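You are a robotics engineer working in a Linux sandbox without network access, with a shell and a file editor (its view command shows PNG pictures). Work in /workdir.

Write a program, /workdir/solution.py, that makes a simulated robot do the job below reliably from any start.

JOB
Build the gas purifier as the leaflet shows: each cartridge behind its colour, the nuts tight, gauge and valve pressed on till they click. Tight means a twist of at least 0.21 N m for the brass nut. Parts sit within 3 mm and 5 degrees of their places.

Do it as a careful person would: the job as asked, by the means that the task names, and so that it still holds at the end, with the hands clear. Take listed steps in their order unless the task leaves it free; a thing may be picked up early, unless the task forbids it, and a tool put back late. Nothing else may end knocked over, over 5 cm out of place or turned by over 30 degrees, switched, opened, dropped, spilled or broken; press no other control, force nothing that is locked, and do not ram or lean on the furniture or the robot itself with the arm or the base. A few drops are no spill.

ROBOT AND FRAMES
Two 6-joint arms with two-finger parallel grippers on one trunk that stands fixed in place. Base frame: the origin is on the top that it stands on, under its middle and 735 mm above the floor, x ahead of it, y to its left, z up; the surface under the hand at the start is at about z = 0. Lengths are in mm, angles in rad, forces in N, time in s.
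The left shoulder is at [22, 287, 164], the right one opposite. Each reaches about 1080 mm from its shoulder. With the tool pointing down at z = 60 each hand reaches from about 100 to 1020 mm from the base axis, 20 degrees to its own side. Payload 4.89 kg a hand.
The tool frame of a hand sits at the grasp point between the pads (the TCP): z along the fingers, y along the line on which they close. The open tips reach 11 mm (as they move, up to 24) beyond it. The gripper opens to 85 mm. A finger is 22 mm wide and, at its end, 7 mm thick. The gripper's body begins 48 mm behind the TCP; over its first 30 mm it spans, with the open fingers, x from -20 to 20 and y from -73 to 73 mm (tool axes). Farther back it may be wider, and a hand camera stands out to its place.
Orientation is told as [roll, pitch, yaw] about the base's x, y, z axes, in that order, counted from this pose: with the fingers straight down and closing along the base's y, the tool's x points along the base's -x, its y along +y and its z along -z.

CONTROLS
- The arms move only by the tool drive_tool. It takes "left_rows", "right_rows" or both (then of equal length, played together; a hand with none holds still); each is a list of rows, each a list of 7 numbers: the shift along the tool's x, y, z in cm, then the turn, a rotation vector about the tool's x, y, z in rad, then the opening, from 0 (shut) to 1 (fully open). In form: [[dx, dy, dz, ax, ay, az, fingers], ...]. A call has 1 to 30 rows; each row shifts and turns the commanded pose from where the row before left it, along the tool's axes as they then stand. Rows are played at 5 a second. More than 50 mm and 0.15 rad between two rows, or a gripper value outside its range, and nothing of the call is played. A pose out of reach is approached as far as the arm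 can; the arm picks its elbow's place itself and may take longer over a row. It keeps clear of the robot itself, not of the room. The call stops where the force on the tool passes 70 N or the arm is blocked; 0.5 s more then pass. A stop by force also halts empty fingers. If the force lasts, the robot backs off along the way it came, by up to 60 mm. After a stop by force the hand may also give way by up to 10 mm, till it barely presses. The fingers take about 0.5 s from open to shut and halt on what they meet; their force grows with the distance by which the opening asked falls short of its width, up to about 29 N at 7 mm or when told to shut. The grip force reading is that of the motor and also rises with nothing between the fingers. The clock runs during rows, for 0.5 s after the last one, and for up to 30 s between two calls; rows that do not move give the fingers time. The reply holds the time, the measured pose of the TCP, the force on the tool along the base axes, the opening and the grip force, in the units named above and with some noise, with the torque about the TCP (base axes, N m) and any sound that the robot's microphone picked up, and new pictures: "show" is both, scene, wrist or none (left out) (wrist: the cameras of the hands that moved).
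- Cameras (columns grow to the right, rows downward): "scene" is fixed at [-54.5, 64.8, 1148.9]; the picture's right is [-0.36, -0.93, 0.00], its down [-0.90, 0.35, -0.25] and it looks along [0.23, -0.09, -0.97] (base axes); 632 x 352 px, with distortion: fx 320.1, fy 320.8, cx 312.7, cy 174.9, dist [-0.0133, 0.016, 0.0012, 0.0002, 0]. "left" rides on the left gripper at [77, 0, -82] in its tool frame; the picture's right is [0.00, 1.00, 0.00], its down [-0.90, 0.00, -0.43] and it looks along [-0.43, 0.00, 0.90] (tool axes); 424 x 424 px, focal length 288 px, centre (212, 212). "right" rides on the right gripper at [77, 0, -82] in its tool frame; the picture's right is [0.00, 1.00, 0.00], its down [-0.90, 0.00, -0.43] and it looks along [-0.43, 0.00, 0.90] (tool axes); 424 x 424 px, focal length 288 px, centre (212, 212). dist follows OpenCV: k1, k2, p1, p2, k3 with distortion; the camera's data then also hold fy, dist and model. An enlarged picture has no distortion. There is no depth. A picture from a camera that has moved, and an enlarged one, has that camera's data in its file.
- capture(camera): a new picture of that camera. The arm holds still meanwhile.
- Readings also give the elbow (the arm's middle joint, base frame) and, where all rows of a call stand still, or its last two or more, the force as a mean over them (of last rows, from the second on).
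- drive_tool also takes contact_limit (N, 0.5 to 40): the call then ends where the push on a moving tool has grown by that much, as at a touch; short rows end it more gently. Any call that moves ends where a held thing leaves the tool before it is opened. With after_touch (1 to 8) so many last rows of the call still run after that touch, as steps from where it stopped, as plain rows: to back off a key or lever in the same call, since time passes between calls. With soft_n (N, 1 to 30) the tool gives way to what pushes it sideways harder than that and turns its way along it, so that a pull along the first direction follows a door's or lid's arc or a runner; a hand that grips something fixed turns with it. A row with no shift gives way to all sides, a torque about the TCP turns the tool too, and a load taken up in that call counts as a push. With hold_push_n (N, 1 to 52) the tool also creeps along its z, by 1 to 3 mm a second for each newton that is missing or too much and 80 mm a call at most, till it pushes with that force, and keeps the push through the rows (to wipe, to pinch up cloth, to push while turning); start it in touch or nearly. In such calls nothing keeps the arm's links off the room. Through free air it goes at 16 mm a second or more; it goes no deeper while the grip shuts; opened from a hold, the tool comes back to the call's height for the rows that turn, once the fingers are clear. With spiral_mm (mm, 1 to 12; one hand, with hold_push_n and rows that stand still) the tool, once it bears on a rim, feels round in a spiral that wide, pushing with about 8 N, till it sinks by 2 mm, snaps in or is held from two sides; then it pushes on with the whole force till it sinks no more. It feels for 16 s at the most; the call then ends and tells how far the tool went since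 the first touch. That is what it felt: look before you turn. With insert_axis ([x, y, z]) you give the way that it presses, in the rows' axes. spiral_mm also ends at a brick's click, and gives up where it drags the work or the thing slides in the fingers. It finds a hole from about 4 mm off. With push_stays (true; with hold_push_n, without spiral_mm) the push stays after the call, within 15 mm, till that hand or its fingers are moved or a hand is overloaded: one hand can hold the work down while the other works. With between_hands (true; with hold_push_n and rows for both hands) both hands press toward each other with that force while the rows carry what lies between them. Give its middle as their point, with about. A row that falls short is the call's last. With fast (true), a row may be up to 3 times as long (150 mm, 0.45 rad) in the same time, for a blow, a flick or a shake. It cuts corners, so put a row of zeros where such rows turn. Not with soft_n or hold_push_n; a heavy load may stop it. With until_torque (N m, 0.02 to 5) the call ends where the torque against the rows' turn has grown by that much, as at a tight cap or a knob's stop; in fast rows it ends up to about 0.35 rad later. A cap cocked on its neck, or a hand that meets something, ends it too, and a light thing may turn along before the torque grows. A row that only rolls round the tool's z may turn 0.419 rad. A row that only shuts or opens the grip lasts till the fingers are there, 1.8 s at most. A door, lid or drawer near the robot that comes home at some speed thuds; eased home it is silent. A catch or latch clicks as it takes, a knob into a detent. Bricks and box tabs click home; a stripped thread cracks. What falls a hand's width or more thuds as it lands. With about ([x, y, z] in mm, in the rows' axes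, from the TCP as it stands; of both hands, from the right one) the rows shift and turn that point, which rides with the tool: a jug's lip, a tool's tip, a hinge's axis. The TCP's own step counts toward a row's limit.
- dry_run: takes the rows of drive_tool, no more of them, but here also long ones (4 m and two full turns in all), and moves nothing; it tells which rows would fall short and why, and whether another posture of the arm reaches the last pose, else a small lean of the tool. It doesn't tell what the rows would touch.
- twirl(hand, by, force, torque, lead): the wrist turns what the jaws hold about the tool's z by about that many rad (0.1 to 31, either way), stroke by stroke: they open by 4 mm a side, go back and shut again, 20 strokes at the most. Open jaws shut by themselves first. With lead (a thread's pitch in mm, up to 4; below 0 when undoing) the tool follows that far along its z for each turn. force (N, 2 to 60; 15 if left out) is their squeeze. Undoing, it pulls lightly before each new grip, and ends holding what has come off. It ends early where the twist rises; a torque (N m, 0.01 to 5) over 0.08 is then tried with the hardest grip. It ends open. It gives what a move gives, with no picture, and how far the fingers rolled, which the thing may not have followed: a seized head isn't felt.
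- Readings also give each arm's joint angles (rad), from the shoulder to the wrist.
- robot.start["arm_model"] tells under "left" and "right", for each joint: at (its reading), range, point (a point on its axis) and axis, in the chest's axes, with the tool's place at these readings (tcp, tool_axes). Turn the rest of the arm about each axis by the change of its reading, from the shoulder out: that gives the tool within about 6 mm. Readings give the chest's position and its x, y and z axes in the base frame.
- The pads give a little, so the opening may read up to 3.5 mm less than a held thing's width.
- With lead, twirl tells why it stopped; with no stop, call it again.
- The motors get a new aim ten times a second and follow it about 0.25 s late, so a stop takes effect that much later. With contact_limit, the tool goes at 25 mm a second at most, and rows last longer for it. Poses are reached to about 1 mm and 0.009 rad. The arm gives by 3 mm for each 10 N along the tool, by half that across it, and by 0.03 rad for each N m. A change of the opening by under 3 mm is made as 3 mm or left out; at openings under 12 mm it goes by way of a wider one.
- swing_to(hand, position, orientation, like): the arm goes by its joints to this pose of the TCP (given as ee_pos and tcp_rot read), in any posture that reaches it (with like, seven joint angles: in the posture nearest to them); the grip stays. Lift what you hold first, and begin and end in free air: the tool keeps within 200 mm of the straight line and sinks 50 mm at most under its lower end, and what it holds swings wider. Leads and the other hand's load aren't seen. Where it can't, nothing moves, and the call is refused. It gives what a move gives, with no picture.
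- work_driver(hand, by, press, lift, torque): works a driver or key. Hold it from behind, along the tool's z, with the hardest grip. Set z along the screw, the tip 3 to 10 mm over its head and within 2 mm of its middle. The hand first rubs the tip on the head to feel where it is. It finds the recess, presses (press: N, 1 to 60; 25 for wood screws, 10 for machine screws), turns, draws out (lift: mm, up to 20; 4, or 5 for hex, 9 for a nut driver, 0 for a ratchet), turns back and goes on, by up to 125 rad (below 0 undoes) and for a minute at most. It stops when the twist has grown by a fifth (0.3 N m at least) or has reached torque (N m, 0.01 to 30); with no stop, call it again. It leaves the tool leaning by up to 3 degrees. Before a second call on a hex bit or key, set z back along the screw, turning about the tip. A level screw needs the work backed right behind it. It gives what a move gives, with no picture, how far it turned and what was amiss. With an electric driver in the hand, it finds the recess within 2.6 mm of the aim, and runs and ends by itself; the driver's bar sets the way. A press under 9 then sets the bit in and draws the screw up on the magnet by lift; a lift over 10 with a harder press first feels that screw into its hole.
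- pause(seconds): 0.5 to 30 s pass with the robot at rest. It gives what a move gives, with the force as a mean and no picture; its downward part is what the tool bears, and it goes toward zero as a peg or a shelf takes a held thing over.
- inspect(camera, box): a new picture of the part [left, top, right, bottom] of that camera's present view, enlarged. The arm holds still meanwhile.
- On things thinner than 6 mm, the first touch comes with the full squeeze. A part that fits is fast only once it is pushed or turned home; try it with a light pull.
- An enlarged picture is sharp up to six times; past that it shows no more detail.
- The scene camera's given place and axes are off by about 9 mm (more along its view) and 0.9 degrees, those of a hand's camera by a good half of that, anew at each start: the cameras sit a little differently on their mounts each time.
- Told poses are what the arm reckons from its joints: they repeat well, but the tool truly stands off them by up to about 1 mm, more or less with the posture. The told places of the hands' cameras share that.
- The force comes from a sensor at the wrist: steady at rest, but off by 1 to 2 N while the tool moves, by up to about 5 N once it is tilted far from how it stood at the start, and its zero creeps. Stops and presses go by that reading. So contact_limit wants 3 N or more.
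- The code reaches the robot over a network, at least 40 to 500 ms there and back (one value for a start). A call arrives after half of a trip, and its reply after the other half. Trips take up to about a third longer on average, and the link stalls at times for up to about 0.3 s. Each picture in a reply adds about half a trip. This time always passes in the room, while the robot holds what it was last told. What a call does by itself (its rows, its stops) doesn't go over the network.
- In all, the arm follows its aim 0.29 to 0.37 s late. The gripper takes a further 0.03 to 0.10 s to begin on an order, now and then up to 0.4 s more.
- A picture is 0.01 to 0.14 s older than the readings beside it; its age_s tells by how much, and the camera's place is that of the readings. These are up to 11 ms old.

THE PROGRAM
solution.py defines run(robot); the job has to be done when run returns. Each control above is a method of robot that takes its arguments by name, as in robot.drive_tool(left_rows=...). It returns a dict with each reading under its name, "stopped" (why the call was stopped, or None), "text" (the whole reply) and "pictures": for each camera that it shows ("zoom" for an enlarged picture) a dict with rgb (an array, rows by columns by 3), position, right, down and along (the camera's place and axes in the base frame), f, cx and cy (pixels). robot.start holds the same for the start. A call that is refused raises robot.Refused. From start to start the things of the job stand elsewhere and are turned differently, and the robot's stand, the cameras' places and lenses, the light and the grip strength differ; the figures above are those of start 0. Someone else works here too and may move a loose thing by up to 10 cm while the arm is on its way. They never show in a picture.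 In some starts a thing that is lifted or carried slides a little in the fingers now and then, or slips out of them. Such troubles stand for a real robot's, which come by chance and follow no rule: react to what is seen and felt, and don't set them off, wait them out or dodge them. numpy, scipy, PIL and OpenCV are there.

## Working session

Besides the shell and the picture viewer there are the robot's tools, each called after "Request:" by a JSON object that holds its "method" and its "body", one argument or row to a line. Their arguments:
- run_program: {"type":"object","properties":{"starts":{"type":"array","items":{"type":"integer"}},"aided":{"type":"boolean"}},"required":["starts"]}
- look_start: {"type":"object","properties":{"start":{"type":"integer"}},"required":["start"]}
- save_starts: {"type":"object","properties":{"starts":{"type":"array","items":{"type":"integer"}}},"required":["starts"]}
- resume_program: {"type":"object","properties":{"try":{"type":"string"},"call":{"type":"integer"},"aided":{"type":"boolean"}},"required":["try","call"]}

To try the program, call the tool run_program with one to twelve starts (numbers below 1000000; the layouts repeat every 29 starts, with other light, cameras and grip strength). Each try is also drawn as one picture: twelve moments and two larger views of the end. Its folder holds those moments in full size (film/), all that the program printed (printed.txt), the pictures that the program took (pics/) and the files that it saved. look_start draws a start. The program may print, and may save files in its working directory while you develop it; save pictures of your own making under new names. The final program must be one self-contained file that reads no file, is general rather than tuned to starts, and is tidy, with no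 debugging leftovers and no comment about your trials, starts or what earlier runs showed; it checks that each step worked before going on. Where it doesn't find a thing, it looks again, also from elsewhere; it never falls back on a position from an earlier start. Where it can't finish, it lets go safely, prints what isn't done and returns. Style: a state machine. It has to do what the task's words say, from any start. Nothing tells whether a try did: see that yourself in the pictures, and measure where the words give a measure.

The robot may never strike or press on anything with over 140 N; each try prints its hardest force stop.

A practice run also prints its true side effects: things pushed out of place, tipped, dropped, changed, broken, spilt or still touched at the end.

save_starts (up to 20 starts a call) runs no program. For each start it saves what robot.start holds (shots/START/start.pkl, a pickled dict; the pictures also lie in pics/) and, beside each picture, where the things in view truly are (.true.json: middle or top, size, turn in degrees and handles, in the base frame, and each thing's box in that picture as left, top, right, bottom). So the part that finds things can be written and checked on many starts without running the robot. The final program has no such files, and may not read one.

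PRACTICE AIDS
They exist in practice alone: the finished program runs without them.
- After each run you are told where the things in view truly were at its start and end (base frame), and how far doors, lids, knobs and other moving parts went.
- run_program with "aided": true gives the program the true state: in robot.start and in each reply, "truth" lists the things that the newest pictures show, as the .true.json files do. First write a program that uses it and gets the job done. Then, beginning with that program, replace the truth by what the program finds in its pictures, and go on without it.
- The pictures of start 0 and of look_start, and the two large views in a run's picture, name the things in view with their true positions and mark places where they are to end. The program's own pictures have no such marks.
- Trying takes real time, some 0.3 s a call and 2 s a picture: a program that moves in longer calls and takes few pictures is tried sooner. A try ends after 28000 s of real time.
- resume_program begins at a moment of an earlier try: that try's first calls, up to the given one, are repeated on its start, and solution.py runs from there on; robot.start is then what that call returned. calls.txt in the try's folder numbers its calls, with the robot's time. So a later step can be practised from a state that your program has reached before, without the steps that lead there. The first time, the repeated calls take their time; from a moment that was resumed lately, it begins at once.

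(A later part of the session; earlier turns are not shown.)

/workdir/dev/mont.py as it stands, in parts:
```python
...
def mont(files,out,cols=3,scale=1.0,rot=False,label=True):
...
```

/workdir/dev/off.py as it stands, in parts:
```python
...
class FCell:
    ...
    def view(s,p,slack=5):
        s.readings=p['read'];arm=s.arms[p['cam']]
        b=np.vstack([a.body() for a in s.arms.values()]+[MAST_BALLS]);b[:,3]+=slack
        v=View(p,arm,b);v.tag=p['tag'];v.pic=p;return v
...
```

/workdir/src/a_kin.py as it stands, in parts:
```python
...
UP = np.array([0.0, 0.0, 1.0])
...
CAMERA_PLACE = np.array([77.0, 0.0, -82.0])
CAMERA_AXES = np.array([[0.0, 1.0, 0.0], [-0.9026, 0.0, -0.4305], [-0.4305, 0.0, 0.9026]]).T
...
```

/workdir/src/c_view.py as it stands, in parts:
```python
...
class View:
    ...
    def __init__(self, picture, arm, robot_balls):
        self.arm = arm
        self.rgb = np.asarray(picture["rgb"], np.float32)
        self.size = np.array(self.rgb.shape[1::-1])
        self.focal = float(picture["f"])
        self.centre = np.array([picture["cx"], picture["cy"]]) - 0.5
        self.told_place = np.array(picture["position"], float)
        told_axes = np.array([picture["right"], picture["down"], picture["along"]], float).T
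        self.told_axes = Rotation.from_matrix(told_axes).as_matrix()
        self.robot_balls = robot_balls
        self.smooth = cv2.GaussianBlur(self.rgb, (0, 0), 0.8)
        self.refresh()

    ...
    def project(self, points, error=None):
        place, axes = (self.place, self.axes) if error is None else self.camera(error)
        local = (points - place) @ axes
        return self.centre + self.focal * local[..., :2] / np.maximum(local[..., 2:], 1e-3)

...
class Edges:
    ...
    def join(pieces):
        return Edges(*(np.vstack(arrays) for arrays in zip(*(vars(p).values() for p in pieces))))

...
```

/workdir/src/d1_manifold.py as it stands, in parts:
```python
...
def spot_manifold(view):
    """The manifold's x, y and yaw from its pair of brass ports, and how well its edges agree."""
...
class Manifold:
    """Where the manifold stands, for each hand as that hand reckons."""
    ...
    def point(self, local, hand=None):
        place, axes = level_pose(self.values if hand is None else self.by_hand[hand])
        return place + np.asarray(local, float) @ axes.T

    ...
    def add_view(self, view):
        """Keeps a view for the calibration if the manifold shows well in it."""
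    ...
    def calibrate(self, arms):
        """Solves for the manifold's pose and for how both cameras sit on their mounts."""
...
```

```bash
cd /workdir && cat src/d2_boards.py src/e_motion.py
```

```text
# ---------------------------------------------------------------- leaflets

def features(view):
    if "features" not in view.cache:
        grey = cv2.cvtColor(np.clip(view.tones() * 220, 0, 255).astype(np.uint8), cv2.COLOR_RGB2GRAY)
        keys, descriptors = cv2.SIFT_create(contrastThreshold=0.015, sigma=1.2).detectAndCompute(
            grey, view.open.astype(np.uint8))
        rays = unit(view.rays(np.array([key.pt for key in keys]).reshape(-1, 2) - 0.25))
        view.cache["features"] = rays, descriptors
    return view.cache["features"]


def raised_points(views):
    """Points well above the table, triangulated from the features that two views share."""
    points = [np.zeros((0, 3))]
    for k, first in enumerate(views):
        for second in views[:k]:
            base = second.place - first.place
            (rays_a, marks_a), (rays_b, marks_b) = features(first), features(second)
            if np.linalg.norm(base) < 60 or min(len(rays_a), len(rays_b)) < 2:
                continue
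            cosine = rays_a @ rays_b.T
            sine2 = np.maximum(1 - cosine ** 2, 1e-6)
            depth_a = ((rays_a @ base)[:, None] - cosine * (rays_b @ base)) / sine2
            z = first.place[2] + depth_a * rays_a[:, 2:]
            off_plane = np.abs(unit(np.cross(base, rays_a)) @ rays_b.T)
            possible = (off_plane < 0.03) & (sine2 > 0.01) & (depth_a > 80) & (z > -30) & (z < 330)
            unlike = np.sqrt(np.maximum(dot(marks_a, marks_a)[:, None] - 2 * marks_a @ marks_b.T
                                        + dot(marks_b, marks_b), 0))
            unlike = np.where(possible, unlike, 420.0)
            best, next_best = np.partition(unlike, 1, axis=1)[:, :2].T
            match = unlike.argmin(1)
            good = (best < 0.75 * next_best) & (unlike.argmin(0)[match] == np.arange(len(match)))
            points.append(first.place + depth_a[good, match[good]][:, None] * rays_a[good])
    points = np.vstack(points)
    return points[(points[:, 2] > 15) & (np.hypot(points[:, 0], points[:, 1]) < 1400)]


BOARD_WIDTH, BOARD_TOP, BOARD_SLOPE, BOARD_DEPTH = 420.0, 265.0, 0.51, 193.0


@dataclass(eq=False)
class Board:
    """A standing leaflet: `place` is the middle of its front edge, and it leans back along `yaw`."""
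    place: np.ndarray
    yaw: float
    half_width: float

    def distance(self, p):
        x, y, z = np.moveaxis((p - self.place) @ yawed(self.yaw), -1, 0)
        back_slope = (BOARD_DEPTH - BOARD_SLOPE * BOARD_TOP) / BOARD_TOP
        section = np.max([(BOARD_SLOPE * z - x) / np.hypot(1, BOARD_SLOPE), z - BOARD_TOP,
                          (x - BOARD_DEPTH + back_slope * z) / np.hypot(1, back_slope)], 0)
        side = np.abs(y) - self.half_width
        return np.hypot(np.maximum(section, 0), np.maximum(side, 0)) + np.minimum(np.maximum(section, side), 0)

    def corners(self):
        section = [(0.0, 0.0), (BOARD_SLOPE * BOARD_TOP, BOARD_TOP), (BOARD_DEPTH, 0.0)]
        local = [[x, side * self.half_width, z] for x, z in section for side in (-1, 1)]
        return self.place + np.array(local) @ yawed(self.yaw).T


def find_boards(points):
    """The leaning sheets in a cloud of points."""
    boards = []
    while len(points) > 30 and len(boards) < 3:
        most, best = 0, None
        for yaw in np.radians(np.arange(0, 360, 2)):
            x, y, z = (points @ yawed(yaw)).T
            counts, xs, ys = np.histogram2d(x - BOARD_SLOPE * z, y, (500, 150), [[-1500, 1500]] * 2,
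                                            weights=np.minimum(z / 100, 1))
            counts = ndimage.uniform_filter(counts, (3, 21), mode="constant") * 63
            i, j = np.unravel_index(counts.argmax(), counts.shape)
            if counts[i, j] > most:
                most, best = counts[i, j], (yaw, xs[i] + 3, ys[j] + 10)
        if most < 25:
            break
        yaw, front, middle = best
        for _ in range(4):
            x, y, z = (points @ yawed(yaw)).T
            on = (np.abs(x - BOARD_SLOPE * z - front) < 12) & (np.abs(y - middle) < 235) & (z < BOARD_TOP + 15)
            slope = np.polyfit(y[on], (x - BOARD_SLOPE * z)[on], 1)[0]
            yaw -= slope
            x, y, z = (points[on] @ yawed(yaw)).T
            front, (low, high) = np.median(x - BOARD_SLOPE * z), np.percentile(y, [0.7, 99.3])
            middle = (low + high) / 2
        unseen = max(0.0, BOARD_WIDTH - 35 - (high - low)) / 2
        board = Board(yawed(yaw) @ [front, middle, 0.0], yaw, BOARD_WIDTH / 2 + 4 + unseen)
        if np.ptp(np.percentile(z, [5, 95])) > 90 and high - low > 120:
            boards.append(board)
        points = points[(board.distance(points) > 40) & ~on]
    return boards


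# ---------------------------------------------------------------- moving

NO_LOAD = np.zeros((0, 4))
LINK_MARGIN = {"upper": 8.0, "fore": 10.0, "wrist": 8.0, "hand": 0.0}
ROW_SHIFT, ROW_TURN, ROWS_PER_CALL = 45.0, 0.14, 30
TRAVEL_ROOM = 20.0


def pose_line(position, axes, to_position, to_axes, count):
    """`count` poses on the straight way from one pose to another, the last included."""
    share = np.arange(1, count + 1)[:, None] / count
    return position + share * (to_position - position), axes @ turn(share * rotvec_of(axes.T @ to_axes))


class Arm:
    """One arm: its latest readings, what it carries, and its moves."""

    def __init__(self, cell, name):
        self.cell, self.name = cell, name
        start = cell.robot.start
        self.kinematics = Kinematics(start["arm_model"][name], start["chest position"])
        self.asked_opening = FULL_OPENING
        self.load = NO_LOAD
        self.mount_error = np.zeros(6)

    def reading(self, key):
        return np.array(self.cell.readings[f"{self.name}_{key}"], float)

    @property
    def position(self):
        return self.reading("ee_pos")

    @property
    def axes(self):
        return Rotation.from_euler("xyz", self.reading("tcp_rot")).as_matrix() @ DOWN

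    @property
    def joints(self):
        return self.reading("joint angles")[ARM_JOINTS]

    @property
    def opening(self):
        return float(np.clip(self.reading("opening"), 0, FULL_OPENING))

    def riding_balls(self):
        return np.vstack([hand_balls(self.opening), self.load])

    def body(self, joints=None):
        groups = self.kinematics.balls(self.joints if joints is None else joints, self.riding_balls())
        return np.vstack(list(groups.values()))

    def clearance(self, joints, riding=None, ignore=(), other_joints=None, alone=False):
        """Room left round the arm at each of these joint readings; below zero is a collision."""
        joints = np.atleast_2d(joints)
        room = np.full(len(joints), -np.inf)
        valid = ~np.isnan(joints).any(1)
        if not valid.any():
            return room
        groups = self.kinematics.balls(joints[valid], self.riding_balls() if riding is None else riding)
        things = MAST + self.cell.obstacles(ignore)
        partner = None if alone else Balls(self.cell.arms[OTHER[self.name]].body(other_joints))

        def gap(balls, solids):
            return np.min([(solid.distance(balls[..., :3]) - balls[..., 3]).min(1) for solid in solids], 0)

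        def own_gap(first, second):
            apart = np.linalg.norm(first[:, :, None, :3] - second[:, None, :, :3], axis=-1)
            return (apart - first[:, :, None, 3] - second[:, None, :, 3]).min((1, 2))

        shoulder = gap(groups["shoulder"], things)
        gaps = [np.where(shoulder > 0, np.inf, shoulder)]
        for name, margin in LINK_MARGIN.items():
            balls = groups[name]
            gaps.append(gap(balls, things) - margin)
            if name != "upper":
                gaps.append((balls[..., 2] - balls[..., 3]).min(1) - self.cell.floor - margin)
            if partner is not None:
                gaps.append(gap(balls, [partner]) - 12.0)
        trunk = np.concatenate([groups["post"], groups["shoulder"], groups["upper"][:, :10]], 1)
        gaps.append(own_gap(np.concatenate([groups["wrist"], groups["hand"]], 1), trunk) - 8.0)
        gaps.append(own_gap(groups["fore"][:, 4:], groups["post"]) - 8.0)
        room[valid] = np.min(gaps, 0)
        return room

    # -- planning

    def straight(self, joints, position, axes=None):
        """The joints along a straight move of the tool from where `joints` put it."""
        start, start_axes = self.kinematics.forward(joints)
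        axes = start_axes if axes is None else axes
        count = max(np.linalg.norm(position - start) / 15, np.linalg.norm(rotvec_of(start_axes.T @ axes)) / 0.1)
        return self.kinematics.inverse(*pose_line(start, start_axes, position, axes, int(count) + 1))

    def sweep(self, joints, goal):
        count = int(np.abs((goal - joints) * [3.0, 2.5, 2.0, 1.2, 1.0, 0.6]).max() / 0.06) + 1
        return np.linspace(joints, goal, count + 1)[1:]

    def route_over(self, start, goal, height, via=None):
        """Up to `height`, across by the joints (by way of `via`), and down to the goal."""
        ends = []
        for joints in (start, goal):
            position = self.kinematics.forward(joints)[0]
            rise = self.straight(joints, at_height(position, height)) if position[2] < height - 1 else NO_LOAD
            if np.isnan(rise).any():
                return None
            ends.append(np.array([joints, *rise]))
        stops = [ends[0][-1], ends[1][-1]] if via is None else [ends[0][-1], via, ends[1][-1]]
        legs = [ends[0][1:]] + [self.sweep(a, b) for a, b in zip(stops, stops[1:])] + [ends[1][-2::-1]]
        return [leg for leg in legs if len(leg)]

    def route(self, goal, start=None, **around):
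        """The lowest way to the goal with room to spare, as legs of joint readings, or None."""
        start = self.joints if start is None else start
        start_room, goal_room = self.clearance([start, goal], **around)
        if goal_room < 0:
            return None
        wanted = min(TRAVEL_ROOM, start_room - 1, goal_room - 1)
        best, best_room = None, min(2.0, wanted)
        random = np.random.default_rng(0)
        trials = [(height, None) for height in (0, 170, 210, 260, 330, 420, 520)]
        for _ in range(40):
            via = (start + goal) / 2 + random.normal(0, [0.5, 0.35, 0.35, 0.0, 0.0, 0.5])
            via[3] = via[1] + via[2]
            if ((via > self.kinematics.limits[:, 0] + 0.1) & (via < self.kinematics.limits[:, 1] - 0.1)).all():
                trials.append((random.choice([0, 210, 330]), via))
        for height, via in trials:
            legs = self.route_over(start, goal, height, via)
            if legs is None:
                continue
            room = self.clearance(np.vstack(legs), **around).min()
            if room >= wanted:
                return legs
            if room > best_room:
                best, best_room = legs, room
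        return best

    # -- driving

    def rows_through(self, positions, orientations):
        rows, position, axes = [], self.position, self.axes
        for to_position, to_axes in zip(positions, orientations):
            rows.append([*(axes.T @ (to_position - position) / 10), *rotvec_of(axes.T @ to_axes),
                         self.asked_opening / FULL_OPENING])
            position, axes = to_position, to_axes
        return np.array(rows).tolist()

    def play(self, rows, **options):
        """Plays rows; gives the reply of the last call, or of the one that was stopped."""
        for first in range(0, len(rows), ROWS_PER_CALL):
            reply = self.cell.call("drive_tool", **{f"{self.name}_rows": rows[first:first + ROWS_PER_CALL]},
                                   **options)
            if reply["stopped"]:
                break
        return reply

    def follow(self, legs):
        positions, orientations = [self.position], [self.axes]
        for leg in legs:
            places, turns = self.kinematics.forward(leg)
            for k in range(len(leg)):
                if (k == len(leg) - 1 or np.linalg.norm(places[k + 1] - positions[-1]) > ROW_SHIFT
                        or np.linalg.norm(rotvec_of(orientations[-1].T @ turns[k + 1])) > ROW_TURN):
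                    positions.append(places[k])
                    orientations.append(turns[k])
        return self.play(self.rows_through(positions[1:], orientations[1:]))

    def travel(self, goal):
        """Goes to these joint readings by a free way."""
        for _ in range(3):
            legs = self.route(goal)
            if legs is None:
                raise Trouble(f"the {self.name} arm finds no free way")
            reply = self.follow(legs)
            if reply["stopped"]:
                raise Trouble(f"the {self.name} arm was stopped: {reply['stopped']}")
            if np.abs(self.joints - goal).max() < 0.05:
                return
        raise Trouble(f"the {self.name} arm falls short of its aim")

    def move(self, position, axes=None, step=ROW_SHIFT, **options):
        """Moves the tool in a straight line, `step` mm a row at most."""
        axes = self.axes if axes is None else axes
        count = max(np.linalg.norm(position - self.position) / step,
                    np.linalg.norm(rotvec_of(self.axes.T @ axes)) / ROW_TURN)
        return self.play(self.rows_through(*pose_line(self.position, self.axes, position, axes, int(count) + 1)),
                         **options)

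    def set_opening(self, opening):
        self.asked_opening = float(np.clip(opening, 0, FULL_OPENING))
        return self.play([[0.0] * 6 + [self.asked_opening / FULL_OPENING]])
```

```bash
cd /workdir && cat dev/cell0.py dev/cell1.py dev/e4.py dev/off.py dev/mont.py
```

```text
import pickle
class Cell:
    def __init__(s,robot):
        s.robot=robot;s.readings=robot.start;s.floor=280.;s.arms={h:Arm(s,h) for h in HANDS};s.shots=[];s.things=[]
    def obstacles(s,ignore=()): return [t for t in s.things if t not in ignore]
    def call(s,name,**kw):
        r=getattr(s.robot,name)(**kw)
        if 'left_ee_pos' in r: s.readings=r
        ex=[l for l in r['text'].split('\n') if not l.startswith(('t:','left_','right_','chest','truth','taken','head pan')) and 'joints allow' not in l]
        if (ex and name!='inspect') or r['stopped']: print('  ',name,r.get('t'),r['stopped'],ex)
        return r
    def shot(s,c,tag,box=None):
        r=s.call('capture',camera=c) if box is None else s.call('inspect',camera=c,box=[int(b) for b in box])
        p=dict(list(r['pictures'].values())[0]);p['tag']=tag;p['cam']=c;p['read']={k:v for k,v in s.readings.items() if k.startswith(('left','right'))};p['truth']=r.get('truth')
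        s.shots.append(p);return p
    def save(s): pickle.dump(s.shots,open('shots.pkl','wb'))
    def brief(s,h):
        r=s.readings
        return f"t{r['t']} p{r[h+'_ee_pos']} r{r[h+'_tcp_rot']} F{r[h+'_force']} T{r[h+'_wrist_torque']} o{r[h+'_opening']} g{r[h+'_finger_force']}"
def high_pose(arm,inward,lean,bend=1.05):
    return np.array([inward,0.0,bend,bend+lean,np.pi/2,0.0])
def view(c,h,tag,box=None,slack=4):
    p=c.shot(h,tag,box)
    b=np.vstack([a.body() for a in c.arms.values()]+[MAST_BALLS]);b[:,3]+=slack
    return View(p,c.arms[h],b)
def eye_pose(target,yaw,lean,distance,aim=0.0):
    axes=tool_axes(yaw,lean)
    sight=axes@CAMERA_AXES@unit([0,np.tan(aim),1])
    return target-distance*sight-axes@CAMERA_PLACE,axes
def survey(c):
    V=[]
    for h in HANDS:
        a=c.arms[h];q=high_pose(a,0,0);q[0]=a.joints[0];a.travel(q)
    for h in sorted(HANDS,key=lambda h:-c.arms[h].joints[0]):
        a=c.arms[h];a.travel(high_pose(a,0,-0.1))
    for h in HANDS:
        a=c.arms[h]
        for k,(inw,lean) in enumerate([(0,-0.1),(0,-0.55),(0.65,-0.6),(0.65,-0.1)]):
            a.travel(high_pose(a,inw,lean));V.append(view(c,h,f'ov{k}',slack=7))
        a.travel(high_pose(a,-0.1,0.0))
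    found=[spot_manifold(v) for v in V]
    m=Manifold(max(found,key=lambda f:f[1])[0])
    for v in V: m.add_view(v)
    r=m.calibrate(c.arms)
    for v in V: v.refresh()
    boards=find_boards(raised_points(V))
    c.things=boards+[m.block()]+[Post(m.point([0,y,0]),5,152) for y in(-79,0,79)];c.floor=110
    target=m.point([-20,0,55])
    for h in HANDS:
        a=c.arms[h]
        for k,(dy,lean,dist) in enumerate([(0,0.25,330),(-2.4,0,290),(-1.3,0,370),(-1.2,0,260),(0,0,260),(1.2,0,260),(1.3,0,370),(2.4,0,290)]):
            q=a.kinematics.inverse(*eye_pose(target,m.yaw+dy,lean,dist,-0.08))
            if a.clearance(q)[0]<10: continue
            try: a.travel(q)
            except Trouble as e: print(e);continue
            z=int(145*290/dist*1.15);v=view(c,h,f'cal{k}',[212-z,189-z,212+z,189+z]);V.append(v)
            if not m.add_view(v): print('no manifold',h,k)
        try: a.travel(high_pose(a,-0.1,0.0))
        except Trouble as e: print(e)
    r=m.calibrate(c.arms)
    print('cal',round(r,2),len(m.views),[(b.place.round().tolist(),round(b.yaw,2),round(b.half_width)) for b in boards])
    return V,m
def run(robot):
    c=Cell(robot)
    try:
        V,m=survey(c)
    finally: c.save()
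import pickle,json,sys,glob,time,os
sys.path.insert(0,'dev')
from mont import mont
for f in sorted(glob.glob('src/[a-e]*.py')): exec(compile(open(f).read(),f,'exec'))
class FakeRobot: pass
class FCell:
    def __init__(s,start=None):
        s.robot=FakeRobot();s.robot.start=start or pickle.load(open('shots/0/start.pkl','rb'));s.readings=s.robot.start;s.floor=0;s.arms={h:Arm(s,h) for h in HANDS}
    def obstacles(s,ignore=()): return []
    def view(s,p,slack=5):
        s.readings=p['read'];arm=s.arms[p['cam']]
        b=np.vstack([a.body() for a in s.arms.values()]+[MAST_BALLS]);b[:,3]+=slack
        v=View(p,arm,b);v.tag=p['tag'];v.pic=p;return v
def draw(view,pts,col=(0,0,255),im=None,k=2):
    if im is None:
        im=cv2.resize(np.clip(view.rgb[:,:,::-1]*np.where(view.open,1,.6)[...,None]+np.where(view.open,0,1)[...,None]*np.array([0,40,0]),0,255).astype(np.uint8),None,fx=k,fy=k,interpolation=cv2.INTER_CUBIC)
    for u in view.project(pts):
        if np.abs(u).max()<5000: cv2.circle(im,tuple(np.round(((u+.5)*k-.5)*8).astype(int)),7,col,-1,cv2.LINE_AA,3)
    return im
import sys,cv2,numpy as np
def mont(files,out,cols=3,scale=1.0,rot=False,label=True):
    ims=[]
    for f in files:
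        im=cv2.imread(f) if isinstance(f,str) else f
        if rot: im=np.ascontiguousarray(im[::-1,::-1])
        if scale!=1: im=cv2.resize(im,None,fx=scale,fy=scale,interpolation=cv2.INTER_CUBIC if scale>1 else cv2.INTER_AREA)
        if label and isinstance(f,str): cv2.putText(im,f.split('/')[-1][:-4],(4,14),0,0.45,(0,0,255),1)
        ims.append(im)
    H=max(i.shape[0] for i in ims);W=max(i.shape[1] for i in ims)
    cols=min(cols,len(ims));rows=(len(ims)+cols-1)//cols
    o=np.zeros((rows*H,cols*W,3),np.uint8)
    for k,i in enumerate(ims): o[k//cols*H:k//cols*H+i.shape[0],k%cols*W:k%cols*W+i.shape[1]]=i
    cv2.imwrite(out,o)
if __name__=='__main__':
    mont(sys.argv[5:],sys.argv[1],int(sys.argv[2]),float(sys.argv[3]),sys.argv[4]=='r')
```

View /workdir/start0/pics/000_scene.png

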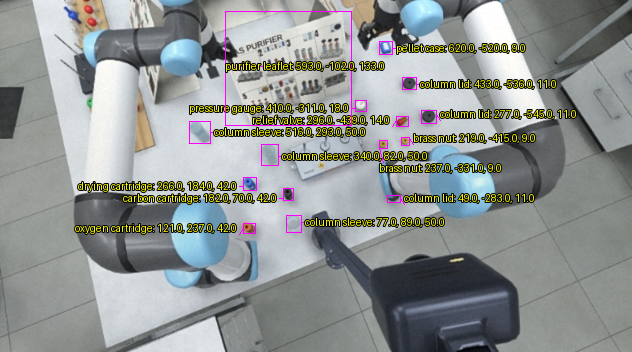

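```bash
cd /workdir && ls shots shots/0 shots/0/pics runs runs/008_start31 && python3 -c "
import json
d=json.load(open('shots/0/pics/000_scene.true.json'))
print(type(d))
for t in (d if isinstance(d,list) else d.get('things',d)): print(t)
"
```

```text
runs:
003_start0
004_start0
005_start25
007_start13
007_start23
007_start24
007_start9
008_start31
008_start35
008_start44
008_start53

runs/008_start31:
calls.txt
film
film.png
pics
printed.txt
shots.pkl
solution.py

shots:
0
1
10
1000
11
12
123456
13
14
15
16
17
18
19
2
20
21
22
23
24
25
26
27
28
29
3
30
4
5
52
56
6
7
8
81
9

shots/0:
pics
start.pkl

shots/0/pics:
000_left.json
000_left.png
000_left.true.json
000_right.json
000_right.png
000_right.true.json
000_scene.json
000_scene.png
000_scene.true.json
<class 'dict'>
{'name': 'drying cartridge', 'centre': [266.0, 184.0, 42.0], 'size': [30.0, 30.0, 84.0], 'yaw': -132.0, 'tilt': 0, 'foot_top_z': [0.0, 84.0], 'box': [243, 177, 256, 190]}
{'name': 'column sleeve', 'centre': [516.0, 293.0, 50.0], 'size': [47.0, 47.0, 100.0], 'yaw': 25.0, 'tilt': 0, 'foot_top_z': [0.0, 100.0], 'box': [189, 121, 210, 143]}
{'name': 'column lid', 'centre': [433.0, -536.0, 11.0], 'size': [50.0, 50.0, 21.0], 'yaw': 67.0, 'tilt': 0, 'foot_top_z': [0.0, 21.0], 'box': [402, 77, 416, 89]}
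{'name': 'oxygen cartridge', 'centre': [121.0, 237.0, 42.0], 'size': [30.0, 30.0, 84.0], 'yaw': -73.0, 'tilt': 0, 'foot_top_z': [0.0, 84.0], 'box': [243, 223, 255, 233]}
{'name': 'column sleeve', 'centre': [77.0, 89.0, 50.0], 'size': [47.0, 47.0, 100.0], 'yaw': -27.0, 'tilt': 0, 'foot_top_z': [0.0, 100.0], 'box': [286, 215, 301, 232]}
{'name': 'column lid', 'centre': [277.0, -545.0, 11.0], 'size': [50.0, 50.0, 21.0], 'yaw': 103.0, 'tilt': 0, 'foot_top_z': [0.0, 21.0], 'box': [421, 110, 436, 123]}
{'name': 'carbon cartridge', 'centre': [182.0, 70.0, 42.0], 'size': [30.0, 30.0, 84.0], 'yaw': -54.0, 'tilt': 0, 'foot_top_z': [0.0, 84.0], 'box': [283, 188, 293, 200]}
{'name': 'column sleeve', 'centre': [340.0, 82.0, 50.0], 'size': [47.0, 47.0, 100.0], 'yaw': -40.0, 'tilt': 0, 'foot_top_z': [0.0, 100.0], 'box': [261, 144, 278, 165]}
{'name': 'column lid', 'centre': [49.0, -283.0, 11.0], 'size': [50.0, 50.0, 21.0], 'yaw': -49.0, 'tilt': 0, 'foot_top_z': [0.0, 21.0], 'box': [387, 195, 400, 202]}
{'name': 'brass nut', 'centre': [237.0, -331.0, 9.0], 'size': [28.0, 28.0, 17.0], 'yaw': 163.0, 'tilt': 0, 'foot_top_z': [0.0, 17.0], 'box': [379, 140, 387, 148]}
{'name': 'brass nut', 'centre': [219.0, -415.0, 9.0], 'size': [28.0, 28.0, 17.0], 'yaw': -115.0, 'tilt': 0, 'foot_top_z': [0.0, 17.0], 'box': [401, 137, 409, 145]}
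{'name': 'pressure gauge', 'centre': [410.0, -311.0, 18.0], 'size': [40.0, 40.0, 36.0], 'yaw': 53.0, 'tilt': 0, 'foot_top_z': [0.0, 36.0], 'box': [355, 100, 366, 111]}
{'name': 'relief valve', 'centre': [296.0, -439.0, 14.0], 'size': [28.0, 28.0, 40.0], 'yaw': -75.0, 'tilt': 84, 'foot_top_z': [-3.0, 30.0], 'box': [396, 116, 408, 126]}
{'name': 'purifier leaflet', 'centre': [593.0, -102.0, 133.0], 'size': [420.0, 193.0, 265.0], 'yaw': -90.0, 'tilt': 0, 'foot_top_z': [0.0, 265.0], 'box': [225, 11, 351, 125]}
{'name': 'pellet case', 'centre': [620.0, -520.0, 9.0], 'size': [48.0, 36.0, 18.0], 'yaw': -8.0, 'tilt': 0, 'foot_top_z': [0.0, 18.0], 'box': [379, 41, 392, 54]}
```

```bash
cd /workdir && cat > dev/lay.py <<'E'
import json,glob,pickle,numpy as np
def truth(n):
    T={}
    ns=[int(p.split('/')[1]) for p in glob.glob('shots/*')]
    for m in ns:
        if m%29!=n%29: continue
        for f in glob.glob(f'shots/{m}/pics/*.true.json'):
            d=json.load(open(f))
            for t in (d if isinstance(d,list) else d.get('things',d)):
                c=t.get('centre') or t.get('top')
                T[(t['name'],round(c[0]/8),round(c[1]/8))]=t
    out=[]
    for t in T.values():
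        c=t.get('centre') or t.get('top')
        if not any(o['name']==t['name'] and np.hypot(*(np.array(o.get('centre') or o.get('top'))[:2]-c[:2]))<10 for o in out): out.append(t)
    return out
if __name__=='__main__':
    ab={'drying cartridge':'Cb','oxygen cartridge':'Co','carbon cartridge':'Ck','column sleeve':'S','column lid':'L','brass nut':'N','pressure gauge':'G','relief valve':'V','purifier leaflet':'leaf'}
    for n in range(29):
        T=truth(n)
        print(n,' '.join(f"{ab[t['name']]}{'*' if t.get('tilt') else ''}({t['centre'][0]:.0f},{t['centre'][1]:.0f}{',%d'%t['yaw'] if 'leaf' in t['name'] else ''})" for t in sorted(T,key=lambda t:list(ab).index(t['name']) if t['name'] in ab else 99) if t['name'] in ab))
E
python3 dev/lay.py
```

```text
0 Cb(266,184) Co(121,237) Ck(182,70) S(516,293) S(77,89) S(340,82) L(433,-536) L(277,-545) L(49,-283) N(144,-283) N(237,-331) N(219,-415) G(410,-311) V*(296,-439) leaf(593,-102,-90)
1 Co(333,501) Ck(353,241) S(405,-104) S(525,332) S(170,199) L(127,-64) L(264,-376) L(142,-157) N(270,-184) N(301,-277) N(156,-294) G(334,-194) V*(461,-259) leaf(580,5,-88)
2 Cb(320,140) Co(271,270) Ck(174,76) S(416,22) S(163,173) S(392,252) L(118,-39) L(408,-58) L(342,-505) N(348,-236) N(266,-328) N(312,-418) G(411,-290) V(378,-399) leaf(566,-138,-91)
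3 Cb(350,291) Co(293,318) Ck(157,122) S(146,-48) S(369,179) S(347,383) L(397,-125) L(118,-129) L(57,-256) N(223,-219) N(339,-193) N(325,-340) G(317,-256) V(399,-266) leaf(568,-131,-83)
4 Cb(307,149) Co(167,179) Ck(216,122) S(117,79) S(409,72) S(501,99) L(398,-153) L(346,-389) L(425,-452) N(197,-293) N(113,-270) N(195,-467) G(399,-300) V(256,-325) leaf(565,-181,-93)
5 Cb(187,90) Co(282,256) Ck(286,137) S(439,57) S(401,180) S(160,287) L(322,-414) L(427,-40) L(192,-342) N(339,-300) N(192,-257) G(447,-254) V(507,-271) leaf(605,-22,-91)
6 Cb(151,267) Co(241,327) Ck(175,139) S(371,319) S(237,516) S(413,172) L(63,-252) L(416,-29) L(233,-446) N(335,-158) N(129,-134) N(170,-216) G(395,-192) V(468,-226) leaf(591,42,-90)
7 Cb(357,244) Co(225,259) Ck(255,84) S(185,-126) S(164,90) S(412,168) L(314,-439) L(304,-352) L(394,-192) N(171,-262) N(238,-344) N(149,-313) G(361,-274) V*(472,-359) leaf(578,-81,-89)
8 Cb(268,171) Co(228,268) Ck(172,4) S(343,70) S(113,93) S(269,350) L(525,-289) L(135,-72) N(252,-345) N(380,-327) G(420,-267) V(373,-429) leaf(573,10,-86)
9 Cb(192,35) Co(311,265) Ck(216,96) S(73,-92) S(306,90) S(400,26) L(168,-34) L(501,-409) L(379,-218) N(118,-222) N(239,-390) N(290,-477) G(311,-342) V*(323,-409) leaf(575,-93,-99)
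10 Cb(167,219) Co(297,309) Ck(111,17) S(125,-114) S(99,100) S(416,336) L(435,-414) L(324,-424) L(45,-246) N(142,-230) N(272,-331) N(206,-335) G(484,-274) V(342,-347) leaf(546,39,-101)
11 Cb(103,243) Co(334,333) Ck(357,229) S(404,115) S(442,321) S(132,62) L(323,-276) L(157,-304) L(194,-456) N(195,-140) N(191,-207) N(230,-318) G(313,-195) V(397,-152) leaf(585,-9,-92)
12 Cb(122,209) Co(251,311) Ck(298,189) S(186,-26) S(319,307) S(100,133) L(75,-118) L(287,-502) L(409,-70) N(218,-255) N(181,-372) N(299,-413) G(312,-259) V(379,-338) leaf(583,-62,-84)
13 Cb(391,167) Co(222,253) Ck(215,104) S(186,-168) S(149,18) S(318,285) L(408,-187) L(203,-299) N(305,-302) N(111,-286) G(407,-302) V(286,-377) leaf(576,-109,-91)
14 Cb(210,194) Co(147,292) Ck(166,8) S(85,184) S(316,206) S(103,-59) L(251,-525) L(457,-431) L(236,-312) N(94,-227) N(172,-385) N(173,-278) G(361,-311) V*(376,-405) leaf(540,-36,-90)
15 Cb(313,258) Co(207,310) Ck(151,61) S(394,-80) S(78,51) S(323,118) L(241,-524) L(322,-479) N(343,-290) N(136,-324) N(197,-368) G(285,-269) V(458,-348) leaf(551,-94,-88)
16 Cb(298,344) Co(219,299) Ck(338,194) S(318,425) S(140,188) S(425,273) L(137,21) L(416,-87) L(387,-286) N(178,-120) N(111,-217) N(286,-340) G(288,-257) V(405,-191) leaf(589,-75,-91)
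17 Cb(222,203) Co(196,291) Ck(235,131) S(423,135) S(313,464) S(404,-80) L(336,-477) L(129,-216) L(118,-299) N(168,-117) N(282,-296) N(240,-361) G(348,-236) V(274,-224) leaf(588,-111,-87)
18 Cb(225,262) Ck(307,124) S(175,-76) S(83,-65) S(436,156) L(365,-241) L(231,-407) L(158,-314) N(177,-192) N(126,-210) N(309,-432) G(287,-315) V*(415,-393) leaf(555,-119,-87)
19 Cb(183,132) Co(355,208) Ck(301,183) S(180,-129) S(177,201) S(430,-35) L(272,-277) L(216,-448) L(445,-525) N(172,-211) N(146,-290) G(382,-301) V(408,-364) leaf(598,7,-88)
20 Cb(314,270) Co(365,465) Ck(133,194) S(403,3) S(372,90) S(167,284) L(110,-22) L(110,-228) L(381,-104) N(292,-171) N(249,-256) N(199,-211) G(314,-260) V*(445,-171) leaf(568,87,-96)
21 Cb(304,373) Co(296,597) Ck(212,352) S(422,249) S(164,234) S(374,449) L(147,-256) L(147,106) L(357,-320) N(161,-24) N(339,-77) N(202,-106) G(293,-141) V(405,-63) leaf(585,158,-86)
22 Cb(169,2) Co(189,165) Ck(328,101) S(402,87) S(62,106) S(443,348) L(382,4) L(395,-278) L(70,-195) N(243,-310) G(306,-380) V*(435,-395) leaf(580,-113,-96)
23 Cb(220,6) Co(250,-179) Ck(292,17) S(534,13) S(388,-104) S(368,-251) L(578,412) L(582,581) L(908,406) N(663,201) N(751,197) N(847,314) G(625,355) V*(695,450) leaf(279,334,53)
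24 Cb(179,80) Co(92,167) Ck(82,-178) S(312,190) S(357,1) S(245,-2) L(355,-458) L(328,-223) L(368,-328) N(291,-395) N(215,-424) N(165,-522) G(453,-387) V(363,-528) leaf(531,-115,-86)
25 Cb(345,135) Co(324,286) Ck(280,209) S(85,175) S(154,8) S(156,153) L(118,-92) L(46,-252) L(485,-452) N(173,-236) N(226,-321) N(225,-423) G(323,-327) V(467,-320) leaf(566,-20,-94)
26 Cb(171,172) Ck(291,192) S(418,221) S(181,71) S(413,398) L(455,-475) L(410,-352) L(154,-186) N(290,-206) N(228,-281) N(155,-337) G(303,-264) V*(333,-371) leaf(577,-131,-90)
27 Cb(230,233) Co(347,282) Ck(124,69) S(415,-5) S(364,100) S(211,402) L(401,-122) L(226,-260) L(311,-489) N(113,-219) N(294,-275) N(183,-359) G(432,-311) V*(413,-389) leaf(583,9,-91)
28 Cb(327,151) Co(290,274) Ck(129,-43) S(165,-178) S(87,183) S(152,273) L(191,-377) L(362,-553) N(234,-317) N(377,-296) N(236,-485) G(323,-359) V(398,-435) leaf(578,-166,-95)
```

```bash
cd /workdir && sed -i 's/^BLOCK_FRONT, BLOCK_BACK.*/BLOCK_FRONT, BLOCK_BACK, BLOCK_SIDE, BLOCK_TOP = -88.0, 40.0, 124.0, 30.0/; s/^ROD_PITCH, ROD_RADIUS.*/ROD_PITCH, ROD_RADIUS, ROD_TOP = 80.0, 4.0, 155.0/; s/^BOSS_RADIUS, BOSS_TOP.*/BOSS_RADIUS, BOSS_TOP = 18.0, 42.0/; s/^PORT_AHEAD, PORT_SIDE.*/PORT_AHEAD, PORT_SIDE, PORT_RADIUS, PORT_TOP = -64.0, 40.0, 4.5, 50.0/; s/^HEX_RADIUS, HEX_TOP.*/HEX_RADIUS, HEX_TOP = 10.2, 38.4/' src/d1_manifold.py && cat dev/t_geo.py && python3 - <<'E'
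import pickle,sys
sys.path.insert(0,'dev')
from mont import mont
for s in (31,35,44,53):
    S=pickle.load(open(f'runs/008_start{s}/shots.pkl','rb'))
    print(s,[(p['cam'][0],p['tag']) for p in S])
S=pickle.load(open('runs/008_start31/shots.pkl','rb'))
mont([p['rgb'][:,:,::-1].copy() for p in S if p['tag'].startswith('cal')][:6],'v/a.png',3)
E
```

```text
exec(open('dev/off.py').read())
mode=sys.argv[1]
G=['BLOCK_FRONT','BLOCK_BACK','BLOCK_SIDE','BLOCK_TOP','ROD_PITCH','ROD_RADIUS','BOSS_RADIUS','BOSS_TOP','PORT_AHEAD','PORT_SIDE','HEX_RADIUS','HEX_TOP']
sets=[]
for n in (31,35,44,53):
    c=FCell();S=pickle.load(open(f'runs/008_start{n}/shots.pkl','rb'))
    if mode=='tcp':
        for p in S:
            C=np.array([p['right'],p['down'],p['along']]).T
            p['position']=np.array(p['read'][p['cam']+'_ee_pos'])+C@CAMERA_AXES.T@CAMERA_PLACE
    V=[c.view(p) for p in S if p['tag'].startswith('cal')]
    m=Manifold(max([spot_manifold(v) for v in V],key=lambda f:f[1])[0])
    for v in V: m.add_view(v)
    sets.append((c,m))
for it in range(5):
    J=[];R=[];blocks=[]
    for c,m in sets:
        r=m.calibrate(c.arms)
        if it in(0,4): print(round(r,3),m.values.round(2),[(c.arms[h].mount_error*[1,1,1,57,57,57]).round(2).tolist()+(m.by_hand[h]-np.r_[m.values,0]).round(2).tolist() for h in HANDS])
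        for h in HANDS:
            Jg=[];Jo=[];Rr=[]
            for v,_ in m.views:
                if v.arm.name!=h: continue
                pl,ax=level_pose(m.by_hand[h]);eye=(v.place-pl)@ax
                s=sight_edges(v,manifold_edges(eye),pl,ax,3);r0=s.misfit(pl,ax);w=s.weights/(1+(r0/.8)**2)
                cols=[]
                for g in G:
                    globals()[g]+=0.01;P=manifold_edges(eye).points;globals()[g]-=0.01
                    d,i=cKDTree(P).query(s.points);dP=np.where(d[:,None]<0.03,P[i]-s.points,0)
                    cols.append((dot(v.project(pl+(s.points+dP)@ax.T)-s.pixels,s.normals)-r0)/0.01)
                oc=[(s.misfit(pl,ax,v.arm.mount_error+1e-4*e)-r0)/1e-4 for e in np.eye(6)]+[(s.misfit(*level_pose(m.by_hand[h]+1e-4*e))-r0)/1e-4 for e in np.eye(4)[:3]]
                Jg.append(np.array(cols).T*w[:,None]);Jo.append(np.array(oc).T*w[:,None]);Rr.append(r0*w)
            Jg,Jo,Rr=np.vstack(Jg),np.vstack(Jo),np.concatenate(Rr)
            Q=np.linalg.qr(Jo)[0];J.append(Jg-Q@(Q.T@Jg));R.append(Rr-Q@(Q.T@Rr))
    J=np.vstack(J);R=np.concatenate(R)
    pri=np.eye(len(G))*.3;pri[3,3]=1e3
    d=-np.linalg.lstsq(np.vstack([J,pri]),np.r_[R,np.zeros(len(G))],rcond=None)[0]
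    for g,x in zip(G,d): globals()[g]+=x*1.3
print({g:round(float(globals()[g]),2) for g in G})
c,m=sets[0];ims=[]
for v,p in m.views[-9::2][:4]:
    pl,ax=level_pose(p);ims.append(draw(v,pl+manifold_edges((v.place-pl)@ax).points@ax.T))
mont(ims,'v/a.png',2,0.9,True)
31 [('l', 'ov0'), ('l', 'ov1'), ('l', 'ov2'), ('l', 'ov3'), ('r', 'ov0'), ('r', 'ov1'), ('r', 'ov2'), ('r', 'ov3'), ('l', 'cal0'), ('l', 'cal2'), ('l', 'cal4'), ('l', 'cal6'), ('r', 'cal0'), ('r', 'cal2'), ('r', 'cal4'), ('r', 'cal6')]
35 [('l', 'ov0'), ('l', 'ov1'), ('l', 'ov2'), ('l', 'ov3'), ('r', 'ov0'), ('r', 'ov1'), ('r', 'ov2'), ('r', 'ov3'), ('l', 'cal0'), ('l', 'cal2'), ('l', 'cal4'), ('l', 'cal6'), ('r', 'cal0'), ('r', 'cal2'), ('r', 'cal4'), ('r', 'cal6')]
44 [('l', 'ov0'), ('l', 'ov1'), ('l', 'ov2'), ('l', 'ov3'), ('r', 'ov0'), ('r', 'ov1'), ('r', 'ov2'), ('r', 'ov3'), ('l', 'cal0'), ('l', 'cal2'), ('l', 'cal4'), ('l', 'cal5'), ('l', 'cal6'), ('r', 'cal0'), ('r', 'cal2'), ('r', 'cal4'), ('r', 'cal5'), ('r', 'cal6')]
53 [('l', 'ov0'), ('l', 'ov1'), ('l', 'ov2'), ('l', 'ov3'), ('r', 'ov0'), ('r', 'ov1'), ('r', 'ov2'), ('r', 'ov3'), ('l', 'cal1'), ('l', 'cal2'), ('l', 'cal6'), ('r', 'cal0'), ('r', 'cal1'), ('r', 'cal2'), ('r', 'cal6')]
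```

View /workdir/v/a.png

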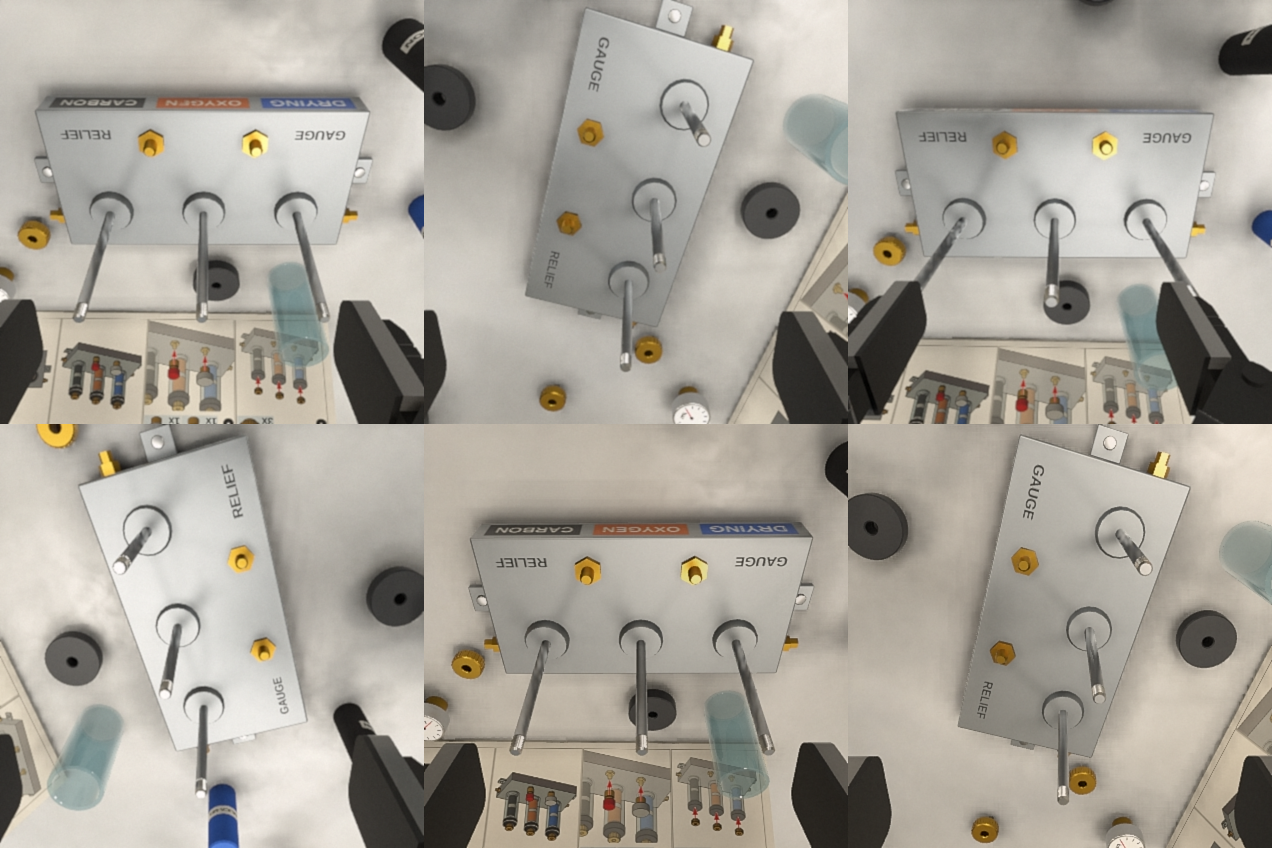

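```bash
cd /workdir && python3 - <<'E'
import re
s=open('src/c_view.py').read()
s=s.replace('''        self.told_place = np.array(picture["position"], float)
        told_axes = np.array([picture["right"], picture["down"], picture["along"]], float).T
        self.told_axes = Rotation.from_matrix(told_axes).as_matrix()
''','''        told_axes = np.array([picture["right"], picture["down"], picture["along"]], float).T
        self.told_axes = Rotation.from_matrix(told_axes).as_matrix()
        self.tool_place, self.tool_axes = arm.position, self.told_axes @ CAMERA_AXES.T
        self.told_place = self.tool_place + self.tool_axes @ CAMERA_PLACE
''')
open('src/c_view.py','w').write(s)
E
cat > dev/t_tip.py <<'E'
exec(open('dev/off.py').read())
ims=[]
for n in (31,44):
    c=FCell();S=pickle.load(open(f'runs/008_start{n}/shots.pkl','rb'))
    V=[c.view(p) for p in S if p['tag'].startswith('cal')]
    m=Manifold(max([spot_manifold(v) for v in V],key=lambda f:f[1])[0])
    for v in V: m.add_view(v)
    print(m.calibrate(c.arms),m.calibrate(c.arms),m.values,m.by_hand)
    for v,p in m.views[:6]:
        for loc,r,zs in (([0,0,0],4,(150,155,160)),([-64,40,0],4.5,(46,50,54))):
            cen=v.project(m.point(np.array(loc)+zs[1]*UP,v.arm.name))
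            k=6;h=18
            x0,y0=int(cen[0])-h,int(cen[1])-h
            if min(x0,y0)<0 or max(x0,y0)>424-2*h: continue
            im=cv2.resize(v.rgb[y0:y0+2*h,x0:x0+2*h,::-1].astype(np.uint8),None,fx=k,fy=k,interpolation=cv2.INTER_CUBIC)
            for z,col in zip(zs,((255,0,0),(0,255,0),(0,0,255))):
                u=v.project(m.point(np.array(loc)+z*UP,v.arm.name))
                cv2.circle(im,tuple(np.round((u-[x0,y0]+.5)*k).astype(int)),2,col,-1)
            ims.append(im)
mont(ims,'v/a.png',6)
E
python3 dev/t_tip.py
```

```text
0.35421977856565734 0.3542745848177462 [ 3.03566893e+02 -6.98366677e+01  1.06624588e-03] {'left': array([ 3.03554281e+02, -6.99110430e+01,  6.33483838e-04, -7.32841291e-01]), 'right': array([ 3.03579506e+02, -6.97622923e+01,  1.49900792e-03, -6.56084191e-01])}
0.34320041207031293 0.3423837618675618 [ 3.04139321e+02 -7.04114035e+01 -1.61792773e-03] {'left': array([ 3.04017984e+02, -7.00995543e+01, -1.68770190e-03, -5.71112128e-01]), 'right': array([ 3.04260659e+02, -7.07232526e+01, -1.54815357e-03,  1.08629053e-01])}
```

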